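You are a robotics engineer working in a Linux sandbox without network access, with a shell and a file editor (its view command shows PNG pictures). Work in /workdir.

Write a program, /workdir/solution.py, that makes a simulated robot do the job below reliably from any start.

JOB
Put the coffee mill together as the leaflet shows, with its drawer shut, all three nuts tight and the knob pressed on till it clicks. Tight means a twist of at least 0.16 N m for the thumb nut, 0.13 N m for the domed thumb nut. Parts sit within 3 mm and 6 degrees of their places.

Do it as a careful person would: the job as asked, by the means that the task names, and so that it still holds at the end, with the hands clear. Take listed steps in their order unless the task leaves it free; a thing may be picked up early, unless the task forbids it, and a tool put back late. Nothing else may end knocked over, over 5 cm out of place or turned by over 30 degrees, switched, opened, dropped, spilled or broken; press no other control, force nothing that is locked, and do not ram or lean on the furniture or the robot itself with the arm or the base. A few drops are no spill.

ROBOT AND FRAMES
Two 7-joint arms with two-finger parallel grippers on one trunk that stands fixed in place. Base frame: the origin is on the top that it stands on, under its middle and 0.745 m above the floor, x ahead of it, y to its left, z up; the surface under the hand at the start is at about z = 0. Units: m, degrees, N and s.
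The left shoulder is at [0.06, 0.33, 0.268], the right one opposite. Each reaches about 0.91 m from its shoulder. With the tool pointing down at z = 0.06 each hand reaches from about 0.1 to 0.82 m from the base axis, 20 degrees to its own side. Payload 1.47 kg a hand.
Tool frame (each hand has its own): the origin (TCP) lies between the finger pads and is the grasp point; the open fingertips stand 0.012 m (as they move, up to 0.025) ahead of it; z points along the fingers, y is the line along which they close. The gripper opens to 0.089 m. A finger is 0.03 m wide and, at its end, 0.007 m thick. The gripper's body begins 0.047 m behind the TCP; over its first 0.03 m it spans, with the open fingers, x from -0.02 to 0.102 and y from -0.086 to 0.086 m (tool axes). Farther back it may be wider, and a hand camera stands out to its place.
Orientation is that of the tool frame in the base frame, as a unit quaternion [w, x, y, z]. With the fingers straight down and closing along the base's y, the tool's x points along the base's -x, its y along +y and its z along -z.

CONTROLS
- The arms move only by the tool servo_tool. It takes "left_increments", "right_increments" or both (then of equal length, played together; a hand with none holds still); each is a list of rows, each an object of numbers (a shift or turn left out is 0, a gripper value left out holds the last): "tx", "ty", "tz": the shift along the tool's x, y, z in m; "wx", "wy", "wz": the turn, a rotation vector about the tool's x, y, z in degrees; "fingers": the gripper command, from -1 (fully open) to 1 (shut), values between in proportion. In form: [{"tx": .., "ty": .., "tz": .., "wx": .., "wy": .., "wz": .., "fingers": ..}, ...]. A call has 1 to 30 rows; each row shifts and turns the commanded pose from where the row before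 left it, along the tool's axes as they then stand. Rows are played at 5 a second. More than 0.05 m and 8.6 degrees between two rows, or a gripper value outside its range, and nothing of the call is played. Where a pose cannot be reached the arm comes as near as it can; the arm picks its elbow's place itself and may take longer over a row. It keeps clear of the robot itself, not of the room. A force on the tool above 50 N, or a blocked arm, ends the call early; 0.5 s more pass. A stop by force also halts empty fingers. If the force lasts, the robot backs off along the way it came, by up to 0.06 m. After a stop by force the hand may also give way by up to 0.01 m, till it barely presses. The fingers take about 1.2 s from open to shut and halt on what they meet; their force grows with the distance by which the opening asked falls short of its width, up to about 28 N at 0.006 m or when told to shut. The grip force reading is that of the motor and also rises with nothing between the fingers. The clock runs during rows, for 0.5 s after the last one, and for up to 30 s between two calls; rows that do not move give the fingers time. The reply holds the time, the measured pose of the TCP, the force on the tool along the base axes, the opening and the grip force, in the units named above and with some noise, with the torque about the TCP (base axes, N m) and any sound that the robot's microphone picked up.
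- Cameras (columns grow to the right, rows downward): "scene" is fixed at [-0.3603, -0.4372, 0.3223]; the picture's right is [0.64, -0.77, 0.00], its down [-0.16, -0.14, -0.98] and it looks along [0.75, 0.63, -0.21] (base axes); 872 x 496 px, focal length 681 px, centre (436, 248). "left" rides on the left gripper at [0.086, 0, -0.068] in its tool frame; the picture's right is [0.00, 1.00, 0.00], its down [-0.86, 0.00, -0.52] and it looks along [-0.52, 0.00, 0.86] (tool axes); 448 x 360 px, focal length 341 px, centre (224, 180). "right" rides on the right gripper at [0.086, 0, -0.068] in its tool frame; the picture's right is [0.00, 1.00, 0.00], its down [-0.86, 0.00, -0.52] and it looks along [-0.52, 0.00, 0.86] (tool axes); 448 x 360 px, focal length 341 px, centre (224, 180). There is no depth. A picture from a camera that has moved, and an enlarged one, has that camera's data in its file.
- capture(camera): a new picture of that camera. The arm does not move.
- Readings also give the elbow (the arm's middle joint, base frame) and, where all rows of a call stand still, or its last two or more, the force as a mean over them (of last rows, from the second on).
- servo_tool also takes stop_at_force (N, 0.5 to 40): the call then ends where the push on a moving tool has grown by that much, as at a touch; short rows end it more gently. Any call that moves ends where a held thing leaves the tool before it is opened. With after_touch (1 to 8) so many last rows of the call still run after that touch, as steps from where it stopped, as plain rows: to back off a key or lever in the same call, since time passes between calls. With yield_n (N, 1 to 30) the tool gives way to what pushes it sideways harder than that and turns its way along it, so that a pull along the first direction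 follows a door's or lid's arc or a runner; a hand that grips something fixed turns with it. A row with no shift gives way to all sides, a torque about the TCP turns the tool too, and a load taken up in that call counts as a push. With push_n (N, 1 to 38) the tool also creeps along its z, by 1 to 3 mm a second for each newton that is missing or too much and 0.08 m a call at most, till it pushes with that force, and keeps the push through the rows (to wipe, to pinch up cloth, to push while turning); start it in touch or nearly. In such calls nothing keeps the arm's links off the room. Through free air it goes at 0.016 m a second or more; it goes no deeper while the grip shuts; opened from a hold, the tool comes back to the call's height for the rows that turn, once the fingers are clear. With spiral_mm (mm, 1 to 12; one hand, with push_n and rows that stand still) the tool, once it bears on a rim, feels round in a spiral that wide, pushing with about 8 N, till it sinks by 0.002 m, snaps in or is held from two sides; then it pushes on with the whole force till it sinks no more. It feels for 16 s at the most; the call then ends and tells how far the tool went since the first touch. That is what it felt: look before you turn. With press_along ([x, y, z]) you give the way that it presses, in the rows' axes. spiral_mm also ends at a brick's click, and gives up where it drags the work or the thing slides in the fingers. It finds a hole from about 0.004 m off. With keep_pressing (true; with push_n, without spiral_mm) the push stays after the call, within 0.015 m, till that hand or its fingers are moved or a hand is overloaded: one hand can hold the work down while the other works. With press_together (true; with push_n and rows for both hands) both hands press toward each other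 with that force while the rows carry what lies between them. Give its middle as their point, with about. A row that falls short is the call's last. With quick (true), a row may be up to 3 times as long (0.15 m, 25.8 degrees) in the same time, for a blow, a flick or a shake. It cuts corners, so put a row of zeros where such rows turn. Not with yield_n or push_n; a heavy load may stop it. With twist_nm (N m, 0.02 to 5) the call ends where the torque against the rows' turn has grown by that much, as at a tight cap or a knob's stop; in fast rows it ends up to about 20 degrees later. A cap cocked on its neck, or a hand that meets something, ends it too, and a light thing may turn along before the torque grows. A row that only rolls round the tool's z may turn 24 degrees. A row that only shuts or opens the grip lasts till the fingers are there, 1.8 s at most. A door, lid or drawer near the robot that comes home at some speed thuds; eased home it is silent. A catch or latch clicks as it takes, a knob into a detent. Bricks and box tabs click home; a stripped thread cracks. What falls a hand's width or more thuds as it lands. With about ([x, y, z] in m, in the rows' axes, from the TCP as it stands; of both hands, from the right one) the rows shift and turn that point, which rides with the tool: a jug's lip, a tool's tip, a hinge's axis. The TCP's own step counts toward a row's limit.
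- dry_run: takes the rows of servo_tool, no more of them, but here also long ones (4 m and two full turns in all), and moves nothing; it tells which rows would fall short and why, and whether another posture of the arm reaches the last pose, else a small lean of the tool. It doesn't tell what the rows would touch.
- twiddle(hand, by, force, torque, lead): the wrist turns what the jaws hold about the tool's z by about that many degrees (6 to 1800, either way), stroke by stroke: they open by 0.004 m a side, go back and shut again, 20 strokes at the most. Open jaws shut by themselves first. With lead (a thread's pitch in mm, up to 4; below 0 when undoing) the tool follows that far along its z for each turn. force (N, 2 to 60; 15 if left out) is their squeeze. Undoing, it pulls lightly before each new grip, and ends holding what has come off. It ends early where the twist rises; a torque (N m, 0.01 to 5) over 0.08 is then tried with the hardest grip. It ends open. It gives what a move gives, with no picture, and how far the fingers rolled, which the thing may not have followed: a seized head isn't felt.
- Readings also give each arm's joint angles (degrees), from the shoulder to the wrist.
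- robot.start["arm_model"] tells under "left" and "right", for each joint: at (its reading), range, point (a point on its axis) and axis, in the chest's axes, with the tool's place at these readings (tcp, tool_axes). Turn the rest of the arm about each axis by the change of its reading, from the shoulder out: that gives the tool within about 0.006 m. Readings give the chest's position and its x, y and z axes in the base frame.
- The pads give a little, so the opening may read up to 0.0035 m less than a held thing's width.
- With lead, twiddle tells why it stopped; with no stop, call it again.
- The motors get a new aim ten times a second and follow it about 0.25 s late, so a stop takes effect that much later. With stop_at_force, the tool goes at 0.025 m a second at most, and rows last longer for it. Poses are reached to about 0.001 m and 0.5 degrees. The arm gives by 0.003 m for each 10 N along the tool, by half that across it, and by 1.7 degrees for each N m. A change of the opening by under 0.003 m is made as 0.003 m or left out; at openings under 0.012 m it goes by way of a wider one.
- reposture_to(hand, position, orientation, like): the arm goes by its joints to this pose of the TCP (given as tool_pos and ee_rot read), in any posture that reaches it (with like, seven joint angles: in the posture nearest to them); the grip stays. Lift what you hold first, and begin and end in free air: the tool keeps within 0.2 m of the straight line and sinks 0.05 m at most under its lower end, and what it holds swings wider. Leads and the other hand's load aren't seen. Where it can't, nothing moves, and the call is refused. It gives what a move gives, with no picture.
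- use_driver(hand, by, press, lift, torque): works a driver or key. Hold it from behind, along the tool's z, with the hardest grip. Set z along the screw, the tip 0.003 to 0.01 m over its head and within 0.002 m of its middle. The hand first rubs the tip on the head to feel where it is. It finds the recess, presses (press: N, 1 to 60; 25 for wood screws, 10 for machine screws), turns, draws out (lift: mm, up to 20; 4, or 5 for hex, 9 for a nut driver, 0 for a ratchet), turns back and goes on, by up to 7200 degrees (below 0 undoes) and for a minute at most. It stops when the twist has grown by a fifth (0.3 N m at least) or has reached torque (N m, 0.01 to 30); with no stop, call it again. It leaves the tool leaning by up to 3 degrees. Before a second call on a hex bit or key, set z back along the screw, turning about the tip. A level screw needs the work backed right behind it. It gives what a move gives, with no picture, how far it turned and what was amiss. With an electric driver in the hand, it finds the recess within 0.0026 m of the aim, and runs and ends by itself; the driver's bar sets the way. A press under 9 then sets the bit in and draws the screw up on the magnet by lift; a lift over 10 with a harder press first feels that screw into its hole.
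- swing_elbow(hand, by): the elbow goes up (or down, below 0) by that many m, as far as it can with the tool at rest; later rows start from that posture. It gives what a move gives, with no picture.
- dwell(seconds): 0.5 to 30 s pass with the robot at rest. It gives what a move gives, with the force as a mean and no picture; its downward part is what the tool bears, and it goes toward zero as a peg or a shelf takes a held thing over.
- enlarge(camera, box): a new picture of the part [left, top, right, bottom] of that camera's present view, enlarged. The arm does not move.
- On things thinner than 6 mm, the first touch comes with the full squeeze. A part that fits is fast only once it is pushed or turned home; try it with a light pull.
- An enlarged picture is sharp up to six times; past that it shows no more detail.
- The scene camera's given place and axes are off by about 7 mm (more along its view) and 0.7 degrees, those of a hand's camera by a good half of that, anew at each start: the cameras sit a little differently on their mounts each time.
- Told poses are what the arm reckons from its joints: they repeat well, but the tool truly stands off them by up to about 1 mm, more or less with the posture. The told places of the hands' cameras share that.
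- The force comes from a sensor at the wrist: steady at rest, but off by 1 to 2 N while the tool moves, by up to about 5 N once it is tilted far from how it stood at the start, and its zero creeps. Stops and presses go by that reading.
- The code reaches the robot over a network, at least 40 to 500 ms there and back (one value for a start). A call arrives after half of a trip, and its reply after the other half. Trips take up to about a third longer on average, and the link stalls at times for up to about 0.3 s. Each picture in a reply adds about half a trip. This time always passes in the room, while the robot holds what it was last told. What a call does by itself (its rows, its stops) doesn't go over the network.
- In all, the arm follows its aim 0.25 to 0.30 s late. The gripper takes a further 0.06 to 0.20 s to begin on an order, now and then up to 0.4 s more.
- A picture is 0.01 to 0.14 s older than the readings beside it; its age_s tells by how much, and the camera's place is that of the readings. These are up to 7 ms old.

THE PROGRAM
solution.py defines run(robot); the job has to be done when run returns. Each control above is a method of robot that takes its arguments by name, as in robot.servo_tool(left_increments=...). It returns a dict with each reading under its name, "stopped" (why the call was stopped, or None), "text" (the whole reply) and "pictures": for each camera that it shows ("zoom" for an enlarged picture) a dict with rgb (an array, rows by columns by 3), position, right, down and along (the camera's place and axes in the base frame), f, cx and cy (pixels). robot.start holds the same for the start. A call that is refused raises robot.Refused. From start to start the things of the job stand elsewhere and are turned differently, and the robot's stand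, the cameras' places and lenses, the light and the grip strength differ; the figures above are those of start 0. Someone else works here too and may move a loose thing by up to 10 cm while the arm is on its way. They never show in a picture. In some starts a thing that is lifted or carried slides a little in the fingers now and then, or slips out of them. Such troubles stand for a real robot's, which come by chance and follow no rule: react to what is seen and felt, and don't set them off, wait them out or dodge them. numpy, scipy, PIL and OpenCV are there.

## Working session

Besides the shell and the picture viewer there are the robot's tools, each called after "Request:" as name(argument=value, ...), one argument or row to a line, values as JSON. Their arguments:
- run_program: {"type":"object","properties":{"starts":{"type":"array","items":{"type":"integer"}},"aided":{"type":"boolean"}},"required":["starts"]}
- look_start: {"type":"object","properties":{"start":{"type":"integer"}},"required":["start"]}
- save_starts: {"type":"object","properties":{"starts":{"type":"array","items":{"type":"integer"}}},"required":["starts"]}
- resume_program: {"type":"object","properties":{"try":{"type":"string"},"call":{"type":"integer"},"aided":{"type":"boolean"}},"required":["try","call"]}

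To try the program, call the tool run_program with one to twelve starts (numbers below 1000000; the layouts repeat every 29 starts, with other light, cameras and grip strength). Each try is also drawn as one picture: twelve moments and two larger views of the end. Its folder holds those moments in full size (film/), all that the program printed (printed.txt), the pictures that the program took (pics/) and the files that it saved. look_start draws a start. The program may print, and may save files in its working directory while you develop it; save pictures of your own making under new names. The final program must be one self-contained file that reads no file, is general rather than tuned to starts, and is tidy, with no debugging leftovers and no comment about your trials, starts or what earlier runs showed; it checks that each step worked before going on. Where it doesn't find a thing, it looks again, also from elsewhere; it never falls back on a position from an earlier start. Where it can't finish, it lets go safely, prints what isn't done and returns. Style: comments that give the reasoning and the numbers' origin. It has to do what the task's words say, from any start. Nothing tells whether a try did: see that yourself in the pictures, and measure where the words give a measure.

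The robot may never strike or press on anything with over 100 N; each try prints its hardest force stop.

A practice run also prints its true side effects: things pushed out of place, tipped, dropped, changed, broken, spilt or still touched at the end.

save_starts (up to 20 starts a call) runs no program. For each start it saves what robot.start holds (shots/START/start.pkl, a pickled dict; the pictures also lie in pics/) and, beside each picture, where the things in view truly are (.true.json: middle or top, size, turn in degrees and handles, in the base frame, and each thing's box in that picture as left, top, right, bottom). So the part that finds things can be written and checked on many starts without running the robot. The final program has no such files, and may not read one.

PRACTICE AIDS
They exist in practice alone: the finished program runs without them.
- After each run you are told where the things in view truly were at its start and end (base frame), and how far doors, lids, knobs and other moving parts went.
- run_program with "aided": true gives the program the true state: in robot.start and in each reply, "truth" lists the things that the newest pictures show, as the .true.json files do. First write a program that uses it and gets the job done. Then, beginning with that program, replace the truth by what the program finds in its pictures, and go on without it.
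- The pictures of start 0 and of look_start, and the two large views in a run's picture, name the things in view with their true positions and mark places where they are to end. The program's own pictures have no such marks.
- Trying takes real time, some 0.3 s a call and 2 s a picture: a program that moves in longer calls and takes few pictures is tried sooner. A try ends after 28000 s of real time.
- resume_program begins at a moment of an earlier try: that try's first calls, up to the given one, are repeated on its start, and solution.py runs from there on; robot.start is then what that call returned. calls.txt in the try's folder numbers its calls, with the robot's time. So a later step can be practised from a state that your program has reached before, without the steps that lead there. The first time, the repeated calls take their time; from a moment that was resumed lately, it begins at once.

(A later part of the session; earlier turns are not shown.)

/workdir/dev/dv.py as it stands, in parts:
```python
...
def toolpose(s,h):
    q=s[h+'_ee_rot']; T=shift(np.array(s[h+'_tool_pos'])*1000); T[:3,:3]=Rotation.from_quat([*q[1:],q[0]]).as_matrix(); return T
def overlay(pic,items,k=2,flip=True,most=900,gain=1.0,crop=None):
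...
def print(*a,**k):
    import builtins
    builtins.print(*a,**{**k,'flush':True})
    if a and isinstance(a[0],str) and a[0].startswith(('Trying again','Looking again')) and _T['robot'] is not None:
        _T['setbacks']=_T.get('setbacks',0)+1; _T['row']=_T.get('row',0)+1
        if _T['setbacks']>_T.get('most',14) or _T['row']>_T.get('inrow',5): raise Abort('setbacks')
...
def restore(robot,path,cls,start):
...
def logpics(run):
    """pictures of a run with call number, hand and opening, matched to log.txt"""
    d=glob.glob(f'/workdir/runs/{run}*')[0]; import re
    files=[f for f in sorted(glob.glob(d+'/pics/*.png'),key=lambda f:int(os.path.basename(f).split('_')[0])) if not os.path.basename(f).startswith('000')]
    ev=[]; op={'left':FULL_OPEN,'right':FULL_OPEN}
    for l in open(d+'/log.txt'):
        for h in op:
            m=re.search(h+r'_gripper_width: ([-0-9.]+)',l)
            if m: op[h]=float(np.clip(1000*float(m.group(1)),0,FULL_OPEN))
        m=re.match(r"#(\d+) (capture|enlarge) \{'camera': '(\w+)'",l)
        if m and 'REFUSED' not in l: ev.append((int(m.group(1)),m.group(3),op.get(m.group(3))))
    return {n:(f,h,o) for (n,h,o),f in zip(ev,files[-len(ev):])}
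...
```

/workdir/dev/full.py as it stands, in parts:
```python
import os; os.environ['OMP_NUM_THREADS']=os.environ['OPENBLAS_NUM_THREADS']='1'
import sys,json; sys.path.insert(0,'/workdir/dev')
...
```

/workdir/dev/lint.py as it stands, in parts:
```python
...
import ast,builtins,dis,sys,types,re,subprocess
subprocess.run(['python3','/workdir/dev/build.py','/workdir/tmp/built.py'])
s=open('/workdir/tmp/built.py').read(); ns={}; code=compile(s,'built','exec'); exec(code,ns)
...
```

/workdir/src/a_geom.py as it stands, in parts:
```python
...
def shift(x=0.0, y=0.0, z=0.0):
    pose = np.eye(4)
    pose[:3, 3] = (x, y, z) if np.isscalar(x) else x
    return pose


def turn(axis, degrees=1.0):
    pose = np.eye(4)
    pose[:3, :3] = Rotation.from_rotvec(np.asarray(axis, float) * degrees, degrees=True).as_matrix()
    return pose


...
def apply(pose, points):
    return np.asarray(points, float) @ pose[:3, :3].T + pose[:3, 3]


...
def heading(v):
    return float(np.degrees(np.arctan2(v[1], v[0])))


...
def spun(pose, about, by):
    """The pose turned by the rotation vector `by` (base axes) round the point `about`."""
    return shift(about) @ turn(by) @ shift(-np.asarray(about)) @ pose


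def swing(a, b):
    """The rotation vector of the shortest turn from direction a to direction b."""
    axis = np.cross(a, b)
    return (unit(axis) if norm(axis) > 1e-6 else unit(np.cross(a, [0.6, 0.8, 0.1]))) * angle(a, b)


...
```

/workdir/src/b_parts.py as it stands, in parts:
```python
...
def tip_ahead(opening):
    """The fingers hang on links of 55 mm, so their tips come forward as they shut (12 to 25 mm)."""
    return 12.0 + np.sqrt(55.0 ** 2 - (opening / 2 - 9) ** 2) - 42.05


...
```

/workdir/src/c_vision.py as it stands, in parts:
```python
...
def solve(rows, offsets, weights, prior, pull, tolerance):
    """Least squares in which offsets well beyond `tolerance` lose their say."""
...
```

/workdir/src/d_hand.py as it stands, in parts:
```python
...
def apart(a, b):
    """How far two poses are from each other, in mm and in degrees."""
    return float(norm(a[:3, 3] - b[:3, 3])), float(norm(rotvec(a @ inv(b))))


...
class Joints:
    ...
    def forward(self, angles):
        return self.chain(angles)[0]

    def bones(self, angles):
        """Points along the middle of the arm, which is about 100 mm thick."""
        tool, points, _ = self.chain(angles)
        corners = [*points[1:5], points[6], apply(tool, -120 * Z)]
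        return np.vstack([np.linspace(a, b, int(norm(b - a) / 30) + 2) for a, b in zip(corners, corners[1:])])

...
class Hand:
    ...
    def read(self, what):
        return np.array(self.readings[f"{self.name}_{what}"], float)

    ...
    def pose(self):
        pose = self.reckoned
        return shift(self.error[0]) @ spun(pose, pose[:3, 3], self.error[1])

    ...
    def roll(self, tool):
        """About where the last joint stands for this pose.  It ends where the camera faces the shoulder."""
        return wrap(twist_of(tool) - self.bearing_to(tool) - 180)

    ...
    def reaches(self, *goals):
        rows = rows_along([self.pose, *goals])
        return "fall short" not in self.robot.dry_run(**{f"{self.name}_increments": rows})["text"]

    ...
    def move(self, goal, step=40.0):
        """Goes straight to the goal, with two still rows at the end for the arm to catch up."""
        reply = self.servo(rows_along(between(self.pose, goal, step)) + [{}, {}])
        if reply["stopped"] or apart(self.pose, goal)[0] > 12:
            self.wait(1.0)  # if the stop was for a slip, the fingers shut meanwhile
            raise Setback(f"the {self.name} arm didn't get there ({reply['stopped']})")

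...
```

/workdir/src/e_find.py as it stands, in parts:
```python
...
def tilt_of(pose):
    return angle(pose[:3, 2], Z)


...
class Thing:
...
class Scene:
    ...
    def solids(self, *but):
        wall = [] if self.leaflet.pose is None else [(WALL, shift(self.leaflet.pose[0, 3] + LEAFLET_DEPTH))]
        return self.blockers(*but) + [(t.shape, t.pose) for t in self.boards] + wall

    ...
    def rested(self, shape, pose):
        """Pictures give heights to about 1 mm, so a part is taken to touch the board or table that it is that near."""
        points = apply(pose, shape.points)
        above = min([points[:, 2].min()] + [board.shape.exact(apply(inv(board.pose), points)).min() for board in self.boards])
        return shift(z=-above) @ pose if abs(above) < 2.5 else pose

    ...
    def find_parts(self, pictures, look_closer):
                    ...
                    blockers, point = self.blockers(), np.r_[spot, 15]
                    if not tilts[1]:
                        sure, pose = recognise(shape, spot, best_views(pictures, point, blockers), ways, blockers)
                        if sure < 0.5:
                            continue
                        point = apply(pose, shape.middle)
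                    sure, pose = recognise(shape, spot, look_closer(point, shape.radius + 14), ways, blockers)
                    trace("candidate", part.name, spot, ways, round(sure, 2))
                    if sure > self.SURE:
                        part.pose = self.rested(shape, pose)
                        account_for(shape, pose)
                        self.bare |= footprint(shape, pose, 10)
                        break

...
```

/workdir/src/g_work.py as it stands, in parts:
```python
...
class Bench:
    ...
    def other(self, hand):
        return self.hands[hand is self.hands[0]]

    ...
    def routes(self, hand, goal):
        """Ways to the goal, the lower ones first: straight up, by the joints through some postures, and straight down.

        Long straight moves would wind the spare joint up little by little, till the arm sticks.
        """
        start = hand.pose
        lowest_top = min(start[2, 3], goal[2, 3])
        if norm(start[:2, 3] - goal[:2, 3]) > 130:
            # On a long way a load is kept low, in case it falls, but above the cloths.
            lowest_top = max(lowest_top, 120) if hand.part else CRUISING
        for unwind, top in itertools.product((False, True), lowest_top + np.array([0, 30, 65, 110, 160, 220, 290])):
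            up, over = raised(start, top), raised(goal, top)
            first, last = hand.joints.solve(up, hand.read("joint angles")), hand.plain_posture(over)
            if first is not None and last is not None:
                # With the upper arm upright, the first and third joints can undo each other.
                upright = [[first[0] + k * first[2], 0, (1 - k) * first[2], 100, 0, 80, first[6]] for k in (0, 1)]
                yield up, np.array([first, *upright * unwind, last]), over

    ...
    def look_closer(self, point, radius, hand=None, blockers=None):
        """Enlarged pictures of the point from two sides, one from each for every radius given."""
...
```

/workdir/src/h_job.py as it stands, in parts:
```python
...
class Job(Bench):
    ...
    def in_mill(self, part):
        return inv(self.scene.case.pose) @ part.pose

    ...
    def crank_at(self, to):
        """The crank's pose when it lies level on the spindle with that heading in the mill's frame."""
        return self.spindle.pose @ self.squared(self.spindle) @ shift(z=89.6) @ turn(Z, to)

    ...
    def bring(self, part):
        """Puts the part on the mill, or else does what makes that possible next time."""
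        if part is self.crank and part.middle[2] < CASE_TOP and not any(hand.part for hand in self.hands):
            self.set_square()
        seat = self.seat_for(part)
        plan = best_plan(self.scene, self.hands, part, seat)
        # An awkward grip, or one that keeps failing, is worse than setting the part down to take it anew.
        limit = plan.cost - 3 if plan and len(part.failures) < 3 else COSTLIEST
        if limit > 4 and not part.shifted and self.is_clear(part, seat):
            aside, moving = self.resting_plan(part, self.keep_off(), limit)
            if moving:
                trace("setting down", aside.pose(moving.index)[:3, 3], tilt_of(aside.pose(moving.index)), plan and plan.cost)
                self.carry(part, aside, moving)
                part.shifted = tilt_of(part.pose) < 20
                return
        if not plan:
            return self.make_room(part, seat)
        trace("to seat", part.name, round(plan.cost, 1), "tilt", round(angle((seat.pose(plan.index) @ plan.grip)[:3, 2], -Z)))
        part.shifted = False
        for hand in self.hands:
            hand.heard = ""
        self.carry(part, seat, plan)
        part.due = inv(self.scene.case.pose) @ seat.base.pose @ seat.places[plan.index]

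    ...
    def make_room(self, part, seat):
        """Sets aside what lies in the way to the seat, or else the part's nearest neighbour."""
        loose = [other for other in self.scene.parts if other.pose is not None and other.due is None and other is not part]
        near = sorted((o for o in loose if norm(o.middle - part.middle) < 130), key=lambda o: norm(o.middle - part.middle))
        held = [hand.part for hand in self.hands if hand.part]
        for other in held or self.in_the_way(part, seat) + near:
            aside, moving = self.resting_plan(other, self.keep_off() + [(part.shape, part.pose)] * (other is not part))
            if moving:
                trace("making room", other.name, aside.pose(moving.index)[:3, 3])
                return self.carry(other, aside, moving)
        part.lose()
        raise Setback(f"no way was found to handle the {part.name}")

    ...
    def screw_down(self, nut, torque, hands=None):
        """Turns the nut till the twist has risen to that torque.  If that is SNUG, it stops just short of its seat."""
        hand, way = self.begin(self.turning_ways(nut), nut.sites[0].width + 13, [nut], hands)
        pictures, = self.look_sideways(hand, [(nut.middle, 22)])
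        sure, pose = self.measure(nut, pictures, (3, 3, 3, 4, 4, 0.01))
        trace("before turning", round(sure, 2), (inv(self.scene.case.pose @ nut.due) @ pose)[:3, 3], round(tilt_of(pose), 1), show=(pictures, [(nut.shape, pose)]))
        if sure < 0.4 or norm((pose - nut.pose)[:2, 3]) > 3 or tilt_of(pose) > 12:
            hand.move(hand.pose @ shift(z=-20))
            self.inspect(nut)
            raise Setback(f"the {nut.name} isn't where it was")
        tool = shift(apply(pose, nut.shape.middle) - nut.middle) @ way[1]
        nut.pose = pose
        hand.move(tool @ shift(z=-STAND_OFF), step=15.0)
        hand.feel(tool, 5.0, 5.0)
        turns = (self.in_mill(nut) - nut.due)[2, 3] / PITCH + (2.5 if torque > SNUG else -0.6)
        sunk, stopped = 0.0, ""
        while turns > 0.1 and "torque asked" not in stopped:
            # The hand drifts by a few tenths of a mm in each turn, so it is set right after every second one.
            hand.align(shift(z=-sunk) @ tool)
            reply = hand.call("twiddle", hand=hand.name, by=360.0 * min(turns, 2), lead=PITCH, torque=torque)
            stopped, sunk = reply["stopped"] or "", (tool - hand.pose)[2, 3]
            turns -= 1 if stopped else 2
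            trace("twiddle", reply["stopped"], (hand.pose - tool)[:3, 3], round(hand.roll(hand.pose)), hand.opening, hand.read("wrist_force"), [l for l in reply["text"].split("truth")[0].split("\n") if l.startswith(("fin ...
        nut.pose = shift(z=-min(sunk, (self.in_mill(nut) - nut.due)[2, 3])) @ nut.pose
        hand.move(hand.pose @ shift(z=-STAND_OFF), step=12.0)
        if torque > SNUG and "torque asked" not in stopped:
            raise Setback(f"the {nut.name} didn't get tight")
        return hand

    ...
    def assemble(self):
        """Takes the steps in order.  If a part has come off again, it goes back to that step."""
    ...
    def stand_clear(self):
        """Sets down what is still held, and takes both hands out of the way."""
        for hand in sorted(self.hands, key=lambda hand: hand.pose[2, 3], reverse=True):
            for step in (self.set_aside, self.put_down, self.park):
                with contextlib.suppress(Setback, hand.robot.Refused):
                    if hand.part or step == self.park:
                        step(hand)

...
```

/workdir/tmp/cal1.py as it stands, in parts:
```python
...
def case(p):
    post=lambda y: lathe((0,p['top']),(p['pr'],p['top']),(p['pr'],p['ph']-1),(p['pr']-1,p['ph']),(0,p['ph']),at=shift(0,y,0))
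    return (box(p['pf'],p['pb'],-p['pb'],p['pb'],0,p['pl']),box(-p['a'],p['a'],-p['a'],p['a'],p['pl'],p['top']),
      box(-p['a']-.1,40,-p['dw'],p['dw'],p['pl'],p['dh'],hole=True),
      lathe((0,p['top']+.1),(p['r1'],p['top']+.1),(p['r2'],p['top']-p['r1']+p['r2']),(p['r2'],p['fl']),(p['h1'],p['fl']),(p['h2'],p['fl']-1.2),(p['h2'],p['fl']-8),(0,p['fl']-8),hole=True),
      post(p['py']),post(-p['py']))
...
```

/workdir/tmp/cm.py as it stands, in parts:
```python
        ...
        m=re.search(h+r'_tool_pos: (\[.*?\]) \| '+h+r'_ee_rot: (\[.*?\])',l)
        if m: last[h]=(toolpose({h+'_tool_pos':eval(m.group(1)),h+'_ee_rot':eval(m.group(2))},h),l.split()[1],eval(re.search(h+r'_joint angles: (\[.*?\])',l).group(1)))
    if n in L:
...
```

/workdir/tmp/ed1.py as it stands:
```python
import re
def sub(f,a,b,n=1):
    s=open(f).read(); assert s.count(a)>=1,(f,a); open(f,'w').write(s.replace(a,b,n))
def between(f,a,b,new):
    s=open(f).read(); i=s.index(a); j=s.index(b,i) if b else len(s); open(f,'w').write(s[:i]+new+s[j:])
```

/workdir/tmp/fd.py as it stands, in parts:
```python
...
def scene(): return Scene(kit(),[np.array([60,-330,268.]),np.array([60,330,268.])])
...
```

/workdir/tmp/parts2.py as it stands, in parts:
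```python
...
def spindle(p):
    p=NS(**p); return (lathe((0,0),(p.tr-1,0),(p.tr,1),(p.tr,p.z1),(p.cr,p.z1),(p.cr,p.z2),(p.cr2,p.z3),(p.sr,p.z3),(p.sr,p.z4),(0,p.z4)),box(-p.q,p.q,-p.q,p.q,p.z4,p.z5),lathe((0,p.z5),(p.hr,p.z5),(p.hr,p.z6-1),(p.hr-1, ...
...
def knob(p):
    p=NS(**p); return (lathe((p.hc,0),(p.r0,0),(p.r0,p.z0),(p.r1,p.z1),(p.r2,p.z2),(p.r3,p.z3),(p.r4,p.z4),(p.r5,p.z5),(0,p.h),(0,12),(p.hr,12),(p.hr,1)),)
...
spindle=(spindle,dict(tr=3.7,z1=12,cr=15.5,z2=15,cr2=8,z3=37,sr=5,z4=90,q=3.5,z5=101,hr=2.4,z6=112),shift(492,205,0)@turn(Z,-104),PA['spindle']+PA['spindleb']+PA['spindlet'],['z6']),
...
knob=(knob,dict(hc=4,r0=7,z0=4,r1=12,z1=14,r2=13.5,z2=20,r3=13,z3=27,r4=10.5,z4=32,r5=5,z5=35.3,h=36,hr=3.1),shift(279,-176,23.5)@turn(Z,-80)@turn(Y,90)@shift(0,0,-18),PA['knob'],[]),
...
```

```bash
cd /workdir && python3 - <<'E'
import sys; sys.path.insert(0,'tmp')
from ed1 import *
f='src/e_find.py'
sub(f,"                    if sure > self.SURE:\n","                    if sure > self.SURE - 0.07 * (shape.radius > 50):  # a large outline fits less by chance\n")
E
cat > dev/mock.py <<'E'
"""kinematic mock: runs the job on a found state without the simulator. usage: mock.py RUN [state]"""
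import os; os.environ['OMP_NUM_THREADS']=os.environ['OPENBLAS_NUM_THREADS']='1'
import sys; sys.path.insert(0,'/workdir/dev')
import dv
from dv import *
class Refused(Exception): pass
class Mock:
    Refused=Refused
    def __init__(s): s.start={}; s.n=0; s.worst={}
    def attach(s,b):
        s.b=b; s.q={h.name:h.read('joint angles') for h in b.hands}; s.T={h.name:h.reckoned for h in b.hands}; s.w={h.name:h.opening for h in b.hands}; s.H={h.name:h for h in b.hands}; s.stop=0
        for h in b.hands: h.error=np.zeros(3),np.zeros(3)
    def reply(s,stopped=None,text=''):
        r={'stopped':stopped,'text':text}; s.n+=1
        for k,T in s.T.items(): r.update({k+'_tool_pos':T[:3,3]/1000,k+'_ee_rot':np.roll(Rotation.from_matrix(T[:3,:3]).as_quat(),1),k+'_joint angles':s.q[k],k+'_gripper_width':s.w[k]/1000,k+'_wrist_force':np.zeros(3)})
        return r
    def watch(s,k,q):
        h=s.H[k]; bones=h.joints.bones(q)[:-4]; sc=s.b.scene
        g=gap(bones,[x for x in sc.solids(h.part) if x[0] not in(FOOT,ARM_BASE)],90)
        o=s.b.other(h); d=KDTree(o.joints.bones(s.q[o.name])).query(h.joints.bones(q))[0].min()
        for key,v in(('room',g),('arms',d)):
            if v<s.worst.get(key,(1e9,))[0]: s.worst[key]=(round(v),k,s.step)
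    def play(s,k,rows,dry=False):
        T,q=s.T[k],s.q[k]
        for i,r in enumerate(rows):
            N=T@shift(*[1000*r.get(a,0) for a in('tx','ty','tz')])@turn([r.get(a,0) for a in('wx','wy','wz')])
            for P in (between(T,N,30)[1:] if apart(T,N)>(1e-6,1e-6) else []):
                q2=s.H[k].joints.solve(P,q)
                if q2 is None:
                    if not dry: print('   SHORT',k,P[:3,3],q); s.T[k],s.q[k]=T,q
                    return False
                q=q2
            T=N
            if not dry:
                if 'fingers' in r: s.w[k]=max(FULL_OPEN*(1-r['fingers'])/2,s.stop if r['fingers']>.9 else 0)
                if i%3==0: s.watch(k,q)
        if not dry: s.T[k],s.q[k]=T,q
        return True
    def servo_tool(s,push_n=None,**kw):
        k='left' if 'left_increments' in kw else 'right'
        return s.reply(None if s.play(k,kw[k+'_increments']) else 'short','heard: snap' if push_n else '')
    def dry_run(s,**kw):
        k='left' if 'left_increments' in kw else 'right'
        return {'text':'ok' if s.play(k,kw[k+'_increments'],True) else 'fall short'}
    def reposture_to(s,hand,position,orientation,like):
        a,c=s.q[hand],np.array(like)
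        for t in np.linspace(0,1,8): s.watch(hand,a+t*(c-a))
        s.q[hand]=c; s.T[hand]=s.H[hand].joints.forward(c); return s.reply()
    def twiddle(s,hand,by,lead,torque):
        s.play(hand,[{'tz':by/360000*lead}]); return s.reply('torque asked' if torque>SNUG and s.b.nut_low(s.T[hand]) else None)
class Pic:
    def __init__(s,T): s.eye=(T@CAMERA)[:3,3]
Hand.look=lambda h,*a:Pic(h.pose)
dv.fit=lambda shape,pose,*a,**k:pose
dv.agreement=lambda *a,**k:.8
dv.levelled=lambda shape,pose,*a:pose
Bench.see_in_hand=lambda b,h,near,**k:(.8,near)
_pick=Bench.pick
def pick(b,part,plan):
    R.stop=plan.width
    try: _pick(b,part,plan)
    finally: R.stop=0
Bench.pick=pick
def lower(b,h,seat,i):
    for st in(*seat.way,np.eye(4)): h.move(seat.pose(i,st)@inv(h.hold))
Bench.lower=lower; Job.slide_in=lower
def look_for(b,t,p): t.pose=KEEP[t]
Bench.look_for=look_for
_lose=Thing.lose; KEEP={}
def lose(t): KEEP[t]=t.pose; _lose(t)
Thing.lose=lose
def square(b):
    b.look_closer(apply(b.spindle.pose,SQUARE.middle),14); b.sq=getattr(b,'sq',0)+1; return 30 if b.sq==1 else 0
Job.measure_square=square
def crank(b):
    b.look_closer(b.crank_at(0)[:3,3],92,blockers=[])
    if getattr(b,'pointing',0): b.crank.pose=b.crank_at(CRANK_HEADING+(8 if b.pointing==1 else 0)); b.pointing+=1
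    if b.knob.due is not None: b.knob.pose=b.crank.pose@shift(CRANK_ARM,0,11)
    return heading(b.in_mill(b.crank)[:,0])
Job.measure_crank=crank
_pc=Job.point_crank
def pc(b): b.pointing=1; _pc(b); b.pointing=0
Job.point_crank=pc
Job.nut_low=lambda b,T:any(n.due is not None and norm((n.pose-T)[:2,3])<5 and T[2,3]<(b.scene.case.pose@n.due)[2,3]+n.sites[0].pose[2,3]-n.sites[0].band/2+tip_ahead(n.sites[0].width)+1.5 for n in(*b.nuts,b.dome))
out=[]
def trace(*a,show=None):
    if a[0] in('plan','setting down','making room','to seat','holding'): out.append(' '.join(str(round(x,1) if isinstance(x,float) else np.round(x) if isinstance(x,np.ndarray) else x) for x in (a[:6] if a[0]=='plan' else a)))
def checkpoint(b,part):
    R.step=part.name
    if part.done:
        t=time.process_time(); line=' | '.join(out); out.clear()
        if len(sys.argv)>3 or 'down' in line or 'room' in line or 'Trying' in line or t-R.t>8 or any(float(x)>6 for x in re.findall(r'(?:left|right|holding) (\d+\.\d)',line)): print('  ',f'[{t-R.t:.0f}s]',line)
        R.t=t
import re,builtins
def pr(*a,**k): out.append(' '.join(map(str,a)))
dv.trace,dv.checkpoint,dv.print=trace,checkpoint,pr
run=sys.argv[1]; R=Mock(); print=builtins.print
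b=restore(R,f'/workdir/runs/{run}/state_{sys.argv[2] if len(sys.argv)>2 else "found"}.pkl',Job,int(run.split('start')[1])); R.attach(b); R.t=time.process_time(); R.step='start'
for p in b.scene.parts:
    if p.due is None:
        if p.shape is KNOB and abs(tilt_of(p.pose)-90)<25: p.pose=spun(p.pose,p.middle,swing(p.pose[:3,2],p.pose[:3,2]*[1,1,0]))
        p.pose=b.scene.rested(p.shape,p.pose)
print(run); b.assemble(); b.stand_clear()
if out: print('   LEFT',' | '.join(out)[:1500])
print('   ->',[p.name for p in b.scene.parts if not p.done] or 'done','calls',R.n,'cpu',round(time.process_time()),R.worst,flush=True)
E
time python3 dev/mock.py 027_start2 found v 2>&1 | cut -c1-600
```

```text
027_start2
   SHORT left [187.07 122.67 103.26] [ 76.45 -34.63   0.34 175.52 -46.51  41.84 -66.92]
   SHORT left [187.07 122.67 103.26] [ 76.39 -34.63   0.4  175.52 -46.47  41.82 -66.95]
   SHORT left [187.07 122.67 103.26] [ 76.34 -34.64   0.47 175.52 -46.43  41.79 -66.98]
   [8s] to seat drawer 2.4 tilt 30 | plan drawer left 2.4 tilt 30 | Trying again, as the left arm didn't get there (short). | to seat drawer 2.8 tilt 30 | Trying again, as the left arm didn't get there (short). | to seat drawer 4.8 tilt 30 | Trying again, as the left arm didn't get there (short). | setting down [293. 543.   0.] 0.0 6.8 | to seat drawer 0.1 tilt 0 | plan drawer left 0.1 tilt 0
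   [1s] to seat spindle 0.0 tilt 0 | plan spindle right 0.0 tilt 0
   [6s] to seat burr ring 3.4 tilt 30 | plan burr ring left 3.4 tilt 30
   [3s] to seat hopper 1.0 tilt 0 | plan hopper left 1.0 tilt 0
   [1s] to seat bridge bar 0.2 tilt 0 | plan bridge bar right 0.2 tilt 2
   LEFT Trying again, as no way was found to handle the thumb nut. | Trying again, as no way was found to handle the thumb nut. | Trying again, as no way was found to handle the thumb nut. | Trying again, as no way was found to handle the thumb nut. | Trying again, as no way was found to handle the thumb nut. | Trying again, as no way was found to handle the thumb nut. | Trying again, as no way was found to handle the thumb nut. | Trying again, as no way was found to handle the thumb nut. | Trying again, as no way was found to handle the thumb nut. | Trying again, as no way was found to handle
   -> ['thumb nut', 'thumb nut', 'half lid', 'half lid', 'notched wheel', 'crank', 'domed nut', 'knob'] calls 182 cpu 69 {'room': (90, 'right', 'start'), 'arms': (230, 'right', 'drawer')}
real	1m13.046s
user	1m8.955s
sys	0m0.423s
```

```bash
cd /workdir && wc -l src/*.py dev/*.py && cat dev/cfg.json
```

```text
   264 src/a_geom.py
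   121 src/b_parts.py
   280 src/c_vision.py
   260 src/d_hand.py
   317 src/e_find.py
   183 src/f_grip.py
   444 src/g_work.py
   483 src/h_job.py
    11 dev/build.py
    39 dev/collect1.py
   184 dev/dv.py
    46 dev/ex.py
    10 dev/full.py
    27 dev/lint.py
   105 dev/mock.py
  2774 total
{"all":{"until":"found","limit":1200}}
```

```bash
cd /workdir && cat src/a_geom.py src/b_parts.py
```

```text
import bisect
import collections
import contextlib
import functools
import heapq
import itertools

import cv2
import numpy as np
from scipy import ndimage
from scipy.spatial import ConvexHull, KDTree
from scipy.spatial.transform import Rotation

# ---------------------------------------------------------------------------------------------
# Poses are 4 x 4 matrices.  Lengths are in mm and angles in degrees, except in calls to the robot.
# ---------------------------------------------------------------------------------------------
X, Y, Z = np.eye(3)
norm = np.linalg.norm


def unit(v):
    return v / np.maximum(norm(v, axis=-1, keepdims=True), 1e-9)


def shift(x=0.0, y=0.0, z=0.0):
    pose = np.eye(4)
    pose[:3, 3] = (x, y, z) if np.isscalar(x) else x
    return pose


def turn(axis, degrees=1.0):
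    pose = np.eye(4)
    pose[:3, :3] = Rotation.from_rotvec(np.asarray(axis, float) * degrees, degrees=True).as_matrix()
    return pose


def inv(pose):
    return np.linalg.inv(pose)


def apply(pose, points):
    return np.asarray(points, float) @ pose[:3, :3].T + pose[:3, 3]


def rotvec(pose):
    return Rotation.from_matrix(pose[:3, :3]).as_rotvec(degrees=True)


def angle(a, b):
    return float(np.degrees(np.arccos(np.clip(unit(a) @ unit(b), -1, 1))))


def heading(v):
    return float(np.degrees(np.arctan2(v[1], v[0])))


def wrap(degrees, period=360.0):
    return (degrees + period / 2) % period - period / 2


def spun(pose, about, by):
    """The pose turned by the rotation vector `by` (base axes) round the point `about`."""
    return shift(about) @ turn(by) @ shift(-np.asarray(about)) @ pose


def swing(a, b):
    """The rotation vector of the shortest turn from direction a to direction b."""
    axis = np.cross(a, b)
    return (unit(axis) if norm(axis) > 1e-6 else unit(np.cross(a, [0.6, 0.8, 0.1]))) * angle(a, b)


def lattice(step, *spans):
    """Shifts on a grid; each span is (from, to) along x, y and z."""
    return np.stack(np.meshgrid(*(np.arange(a, b + 0.01, step) for a, b in spans)), -1).reshape(-1, 3)


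# ---------------------------------------------------------------------------------------------
# Shapes: turned and extruded pieces.  A shape knows its edges (for finding it in pictures) and
# the distance from any point to it (for what hides what, and for keeping clear).
# ---------------------------------------------------------------------------------------------
def polygon_distance(corners, u, v):
    """Signed distance from the points (u, v) to a polygon, below 0 inside."""
    square, inside = np.full(u.shape, np.inf), np.zeros(u.shape, bool)
    for a, b in zip(corners, np.roll(corners, -1, 0)):
        (du, dv), pu, pv = b - a, u - a[0], v - a[1]
        t = np.clip((pu * du + pv * dv) / (du * du + dv * dv), 0, 1)
        square = np.minimum(square, (pu - t * du) ** 2 + (pv - t * dv) ** 2)
        if dv:
            inside ^= ((a[1] > v) != (b[1] > v)) & (pu < pv * du / dv)
    return np.where(inside, -1, 1) * np.sqrt(square)


class Piece:
    """A polygon that is turned round z (given as r, z) or drawn out along z (given as x, y)."""

    def __init__(self, corners, heights=None, at=np.eye(4), hole=False, stuff=""):
        corners = np.array(corners, float)
        u, v = corners.T
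        self.corners = corners if u @ np.roll(v, -1) > v @ np.roll(u, -1) else corners[::-1]
        self.heights, self.at, self.hole, self.stuff = heights, at, hole, stuff

    def distance(self, points):
        x, y, z = apply(inv(self.at), points).T
        if self.heights is None:
            # The side that lies on the axis is no surface, so it is moved out of the way.
            corners = self.corners - np.outer(self.corners[:, 0] == 0, [50, 0])
            return polygon_distance(corners, np.hypot(x, y), z)
        across = polygon_distance(self.corners, x, y)
        along = np.maximum(self.heights[0] - z, z - self.heights[1])
        outside = np.hypot(np.maximum(across, 0), np.maximum(along, 0))
        return outside + np.minimum(np.maximum(across, along), 0)

    def lines(self):
        """The mesh's lines, each as: start, end and the normals of the two faces that meet there."""
        a, b = self.corners, np.roll(self.corners, -1, 0)
        out = unit((b - a)[:, ::-1] * [1, -1])
        lines = []
        for p, q, n, before in zip(a, b, out, np.roll(out, 1, 0)):
            if self.heights is not None:
                low, high = self.heights
                side = [*n, 0]
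                lines += [([*p, low], [*q, low], side, -Z), ([*p, high], [*q, high], side, Z),
                          ([*p, low], [*p, high], side, [*before, 0])]
                continue
            step = np.pi / 24
            for t in np.arange(48) * step:
                def at(rz, dt):
                    return [rz[0] * np.cos(t + dt * step), rz[0] * np.sin(t + dt * step), rz[1]]
                if p[0] > 0:
                    lines.append((at(p, 0), at(p, 1), at(n, 0.5), at(before, 0.5)))
                if abs(n[0]) > 0.05 and p[0] + q[0] > 0:
                    lines.append((at(p, 0), at(q, 0), at(n, 0.5), at(n, -0.5)))
        lines = np.array(lines, float) @ self.at[:3, :3].T
        lines[:, :2] += self.at[:3, 3]
        lines[:, 2:] *= -1 if self.hole else 1
        return lines


def lathe(*profile, **more):
    return Piece(profile, **more)


def rod(radius, low, high, **more):
    return lathe((0, low), (radius, low), (radius, high), (0, high), **more)


def box(x0, x1, y0, y1, z0, z1, **more):
    return Piece([(x0, y0), (x1, y0), (x1, y1), (x0, y1)], (z0, z1), **more)


class Shape:
    MARGIN = 8.0

    def __init__(self, *pieces, cell=0.5, period=360):
        """`period` is the turn round z after which it looks the same again, or 0 for a round shape."""
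        self.pieces, self.cell, self.period = pieces, cell, period
        lines = np.concatenate([piece.lines() for piece in pieces])
        length = norm(lines[:, 1] - lines[:, 0], axis=1)
        count = np.ceil(length / (2.5 * cell)).astype(int)
        share = np.concatenate([(np.arange(n) + 0.5) / n for n in count])[:, None]
        start, end, first, second = np.repeat(lines, count, 0).transpose(1, 0, 2)
        points = start + share * (end - start)
        outward = unit(first + second)
        # Lines that are buried in another piece, or where two pieces lie flush, are no edges.
        keep = (self.exact(points + 0.3 * outward) > 0.05) & (np.abs(self.exact(points)) < 0.25)
        keep &= np.minimum(self.exact(points + 0.3 * first), self.exact(points + 0.3 * second)) > -0.25
        self.points, self.along, self.outward = points[keep], unit(end - start)[keep], outward[keep]
        self.first, self.second = first[keep], second[keep]
        self.length = np.repeat(length / count, count)[keep]
        self.crease = (self.first * self.second).sum(1) < 0.8
        self.low, self.high = self.points.min(0), self.points.max(0)
        self.middle, self.radius = (self.low + self.high) / 2, norm(self.high - self.low) / 2
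        self.field = None
        self.skin, self.facing, self.stuff = self.surface(max(2.5, 3 * cell))

    def surface(self, spacing):
        """Evenly spread points on the faces, with their normals and what they are made of."""
        axes = [np.linspace(a, b, int((b - a) / spacing) + 2) for a, b in zip(self.low - 0.1, self.high + 0.1)]
        points = np.stack(np.meshgrid(*axes), -1).reshape(-1, 3)
        points = points[np.abs(self.exact(points)) < 0.55 * spacing]
        points = np.random.default_rng(0).permutation(points)  # so that any part of the list is a fair sample
        for _ in range(2):
            d = self.exact(points)
            normals = unit(np.stack([self.exact(points + 0.05 * e) - d for e in (X, Y, Z)], 1))
            points = points - d[:, None] * normals
        solid = [piece for piece in self.pieces if not piece.hole]
        nearest = np.argmin([piece.distance(points) for piece in solid], axis=0)
        return points, normals, np.array([piece.stuff for piece in solid])[nearest]

    def exact(self, points):
        distance = np.full(len(points), np.inf)
        for piece in self.pieces:
            d = piece.distance(points)
            distance = np.maximum(distance, -d) if piece.hole else np.minimum(distance, d)
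        return distance

    def distance(self, points):
        """As exact(), but read from a table that is made at the first use."""
        origin = self.low - self.MARGIN
        if self.field is None:
            xs, ys, zs = (np.arange(a, b + self.MARGIN, self.cell) for a, b in zip(origin, self.high))
            plane = np.stack(np.meshgrid(0, ys, zs, indexing="ij"), -1).reshape(-1, 3)
            slices = [self.exact(plane + x * X).astype(np.float32) for x in xs]
            self.field = np.reshape(slices, (len(xs), len(ys), len(zs)))
        index = np.rint((points - origin) / self.cell).astype(int)
        held = np.clip(index, 0, np.array(self.field.shape) - 1)
        beyond = np.sqrt(((index - held) ** 2).sum(-1)) * self.cell
        return self.field[held[..., 0], held[..., 1], held[..., 2]] + beyond

    def hides(self, points, eye):
        """Which points (in the shape's frame) are hidden from the eye by this shape."""
        ray = unit(eye - points)
        nearest = ((self.middle - points) * ray).sum(1)
        todo = np.flatnonzero(norm(points + nearest[:, None] * ray - self.middle, axis=1) < self.radius)
        depth = np.maximum(nearest - self.radius, self.cell)
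        hidden = np.zeros(len(points), bool)
        while len(todo):
            d = self.distance(points[todo] + depth[todo, None] * ray[todo])
            hidden[todo] = d < -0.3 * self.cell
            depth[todo] += np.maximum(d, 2 * self.cell)
            todo = todo[~hidden[todo] & (depth[todo] < nearest[todo] + self.radius)]
        return hidden

    def edges(self, eye, most):
        """Evenly spread points (as indices) on the outlines and creases that the eye sees."""
        ray = eye - self.points
        a, b = (ray * self.first).sum(1) > 0, (ray * self.second).sum(1) > 0
        index = np.flatnonzero((a != b) | (self.crease & a))
        seen = norm(np.cross(unit(ray[index]), self.along[index]), axis=1) * self.length[index]
        run = np.cumsum(seen)
        index = np.unique(index[np.searchsorted(run, (np.arange(most) + 0.5) / most * run[-1])])
        return index[~self.hides(self.points[index] + 0.6 * self.cell * self.outward[index], eye)]


class Vast(Shape):
    distance = Shape.exact  # too large for a table of distances


def gap(points, solids, most=20.0):
    """How far the points keep from the table and from the solids (shape, pose), up to `most`."""
    least = min(most, points[:, 2].min())
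    low, high = points.min(0), points.max(0)
    for shape, pose in solids:
        middle = apply(pose, shape.middle)
        if least < 0 or norm(middle - np.clip(middle, low, high)) > shape.radius + least:
            continue
        local = (points - pose[:3, 3]) @ pose[:3, :3]
        local = local[(np.abs(local - shape.middle) < shape.high - shape.middle + least).all(1)]
        if len(local):
            rough = shape.distance(local)
            if rough.min() < least + shape.cell:
                least = min(least, shape.exact(local[np.argsort(rough)[:60]]).min())
    return least


def collide(poses, points, solids):
    """For each pose, whether the points surely come within 1 mm of something.  Quicker than gap()."""
    points = np.array([apply(pose, points) for pose in poses])
    hit = points[..., 2].min(1) < 1
    for shape, pose in solids:
        which, index = np.nonzero((norm(points - apply(pose, shape.middle), axis=-1) < shape.radius) & ~hit[:, None])
        local = (points[which, index] - pose[:3, 3]) @ pose[:3, :3]
        hit[which[shape.distance(local) < 1 - 0.5 * shape.cell]] = True
    return hit
# ---------------------------------------------------------------------------------------------
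# The kit, measured on enlarged pictures.  Each part has its origin under it, on the axis of the
# mill, and stands as it will in the mill, whose x points from the drawer to the back.
# ---------------------------------------------------------------------------------------------
POST_Y, POST_TOP = 55.0, 142.0
CASE_HALF, CASE_TOP, PLINTH_TOP = 64.0, 80.0, 12.0
CRANK_ARM = 80.0
BOARD_TOP = 10.0


def segment(radius, chord):
    t = np.linspace(-1, 1, 28) * np.arccos(chord / radius)
    return radius * np.c_[np.cos(t), np.sin(t)]


def rounded(half, low, high, radius):
    t = np.radians([0, 30, 60, 90, 90, 120, 150, 180, 180, 210, 240, 270, 270, 300, 330, 360])
    middles = [(half - radius, high - radius), (radius - half, high - radius),
               (radius - half, low + radius), (half - radius, low + radius)]
    return np.repeat(middles, 4, 0) + radius * np.c_[np.cos(t), np.sin(t)]


def pin(radius, low, high, **more):
    return lathe((0, low), (radius, low), (radius, high - 1), (radius - 1, high), (0, high), **more)


# The plinth's edges are rounded by 3 mm; the box that has the same outline from above is a little smaller.
CASE = Shape(
    box(-89.6, 73.6, -73.6, 73.6, 1.4, 10.6, stuff="grey"),
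    box(-63.7, 63.7, -63.7, 63.7, PLINTH_TOP, 79.7, stuff="brown"), box(-63.8, 32, -30.3, 30.3, 11.9, 47.7, hole=True),
    lathe((0, 79.8), (25, 79.8), (23.4, 78.3), (23.4, 66.3), (5.6, 66.3), (4, 65), (4, 58), (0, 58), hole=True),
    *(pin(2.9, 79.7, POST_TOP, at=shift(y=y), stuff="grey") for y in (-POST_Y, POST_Y)), cell=1.5)
DRAWER = Shape(
    box(0, 93.3, -28, 28, 0, 34.2, stuff="wood"), box(0, 89.1, -24, 24, 4.4, 34.25, hole=True),
    box(0, 93.35, -24, 24, 31.1, 34.25, hole=True), box(-6.3, 0, -33.8, 33.8, 0.4, 38.5, stuff="brown"),
    lathe((0, 0), (4, 0), (4, 8.8), (7, 8.8), (8, 9.8), (8, 16), (6.5, 17.5), (0, 17.5),
          at=shift(-6.3, 0, 21.4) @ turn(Y, -90), stuff="brass"), cell=1.0)
SQUARE = Shape(box(-3.3, 3.3, -3.3, 3.3, 89.8, 101.3, stuff="grey"), pin(2.5, 101.3, 112, stuff="grey"), cell=0.25)
SPINDLE = Shape(
    lathe((0, 0), (3, 0), (4, 1), (4, 13.7), (15.5, 13.7), (15.5, 17.5), (7.7, 37.5), (4.9, 37.5), (4.9, 89.8),
          (0, 89.8), stuff="grey"), *SQUARE.pieces, period=0)
RING = Shape(lathe((19.4, 0), (22, 0), (23, 1), (23, 27), (22, 28), (19.4, 28), stuff="grey"), period=0)
HOPPER = Shape(lathe((23.6, 0), (27, 0), (27, 14), (46, 30.7), (46, 42), (43.5, 42), (43.5, 32.6), (23.6, 14.7),
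                     stuff="copper"), cell=0.8, period=0)
BRIDGE = Shape(box(-11, 11, -67, 67, 0, 7.8, stuff="grey"), rod(5.6, -0.05, 7.85, hole=True),
               *(rod(3.7, -0.05, 7.85, hole=True, at=shift(y=y)) for y in (-POST_Y, POST_Y)), period=180)
NUT = Shape(lathe((4.1, 0), (6.8, 0), (6.8, 4), (11.4, 4), (11.4, 14), (4.1, 14), (3.2, 13.1), (3.2, 0.9),
                  stuff="brass"), cell=0.4, period=0)
LID = Shape(
    Piece(segment(46.7, 12), (7.2, 10.5), stuff="brown"), Piece(segment(41, 12.4), (0, 7.2), stuff="wood"),
    lathe((0, 10.5), (4.9, 10.5), (4.9, 14.8), (5.9, 14.8), (6.9, 15.8), (6.9, 25), (6.3, 26.4), (4.9, 27), (0, 27),
          at=shift(27), stuff="brass"))
WHEEL = Shape(lathe((6.4, 0), (16.4, 0), (16.4, 11.8), (6.4, 11.8), (5.5, 10.9), (5.5, 0.9), stuff="grey"), cell=0.4, period=0)
CRANK = Shape(
    rod(11, 0, 11, stuff="red"), box(0, CRANK_ARM, -5.8, 5.8, 3.8, 10.9, stuff="red"),
    rod(8, 0, 11, at=shift(CRANK_ARM), stuff="red"), pin(2.9, 11, 23, at=shift(CRANK_ARM), stuff="grey"),
    box(-3.9, 3.9, -3.9, 3.9, -0.05, 11.05, hole=True))
DOME = Shape(lathe((3.5, 0), (10.4, 0), (10.4, 12), (9, 12), (8, 16), (4.9, 19.5), (0, 20.8), (0, 12), (2.7, 12),
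                   (2.7, 0.8), stuff="grey"), cell=0.4, period=0)
KNOB = Shape(lathe((4.4, 0), (7.5, 0), (7.5, 2.9), (13, 14), (13.6, 19.7), (13.3, 28), (10.8, 33), (5.3, 35.5),
                   (0, 36), (0, 13), (3.3, 13), (3.3, 1), stuff="ebony"), cell=0.4, period=0)

# What stands round about: two boards that the parts come on, one with a holder and one with two
# battens, and the leaflet, which leans back.
BOARD = Shape(box(-135, 135, -120, 120, 0, BOARD_TOP, stuff="wood"), cell=2.0)
HOLDER = Shape(lathe((4.5, 10), (19.8, 10), (19.8, 26), (4.5, 26), at=shift(75, -65), stuff="wood"))
BATTENS = Shape(*(box(10, 50, y - 4, y + 4, 10, 18, stuff="wood") for y in (-30, 30)))
LEAFLET = Shape(box(0, 3, -210, 210, 3, 300, at=turn(Y, 27.3), stuff="grey"), cell=3.0)
WALL = Vast(box(0, 90, -1500, 1500, 0, 900), cell=30.0)
LEAFLET_DEPTH = 190.0  # from its foot to the end of its strut, which stands at the wall

# ---------------------------------------------------------------------------------------------
# The hand, in the tool frame: the sizes given with the robot, and the rest from pictures that
# one hand took of the other.  A finger has its origin at the middle of its pad's tip.
# ---------------------------------------------------------------------------------------------
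FULL_OPEN = 88.8
CAMERA = shift(86.6, 0, -68.2) @ turn(Y, -31.14) @ turn(Z, 90)
EDGEWISE = turn(X, 90) @ turn(Y, 90)  # for outlines given as (y, z) and drawn out along x
FLATWISE = turn(X, 90)                # for outlines given as (x, z) and drawn out along y
PAD_END = 2.2                         # the rubber ends that far short of the nominal fingertip
BACKING = box(-8.3, 8.3, 7, 13.9, -44, -12.7)
TIP = Shape(Piece(rounded(14.9, -39.6, -PAD_END, 2.8), (-2, -0.15), at=FLATWISE),
            Piece(rounded(16.3, -41, -2.1, 1.5), (-7, -2), at=FLATWISE), BACKING, cell=0.6)
FINGER = Shape(
    Piece(rounded(16, -41, 0, 2), (-7, 0), at=FLATWISE), BACKING, box(-13, 13, 4, 17, -58, -39),
    Piece([(8, -44), (14, -38), (32, -56), (50, -60), (50, -80), (8, -80)], (-8, 8), at=EDGEWISE), cell=1.0)
PALM = Shape(
    Piece([(-20, -46), (26, -46), (37, -150), (-37, -150)], (-52, 52), at=FLATWISE),
    box(-54, -28, -22, 22, -119, -79), box(68, 106, -14, 14, -94, -60),
    Piece([(30, -130), (30, -112), (75, -80), (85, -92)], (-7, 7), at=FLATWISE),
    rod(50, -290, -150), cell=3.0)


def tip_ahead(opening):
    """The fingers hang on links of 55 mm, so their tips come forward as they shut (12 to 25 mm)."""
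    return 12.0 + np.sqrt(55.0 ** 2 - (opening / 2 - 9) ** 2) - 42.05


def fingers(tool, opening):
    return [(FINGER, tool @ turn(Z, side) @ shift(0, opening / 2, tip_ahead(opening))) for side in (0, 180)]


@functools.lru_cache(maxsize=64)
def hull(opening):
    """Points on the hand.  The palm is known less well than the fingers, so it is taken 3 mm larger."""
    finger = np.vstack([FINGER.points[::2], FINGER.skin[::3]])
    front = lattice(4, (-18, 24), (-50, 50), (-43, -43))  # so dense that the spindle can't pass between
    palm = np.vstack([front, PALM.skin + 3 * PALM.facing, PALM.points[::2] + 3 * PALM.outward[::2]])
    return np.vstack([palm, *(apply(pose, finger) for _, pose in fingers(np.eye(4), opening))])


@functools.lru_cache(maxsize=64)
def sketch(opening):
    """A few of the hand's points: its outermost ones and a sample of the rest."""
    points = hull(opening)
    return np.vstack([points[ConvexHull(points).vertices[::2]], points[::25]])


# The robot's own foot plate, mast and arm bases.
FOOT = Shape(box(-60, 100, -45, 45, 0, 100), rod(40, 0, 420), cell=4.0)
ARM_BASE = Shape(rod(66, 0, 330), cell=4.0)
```

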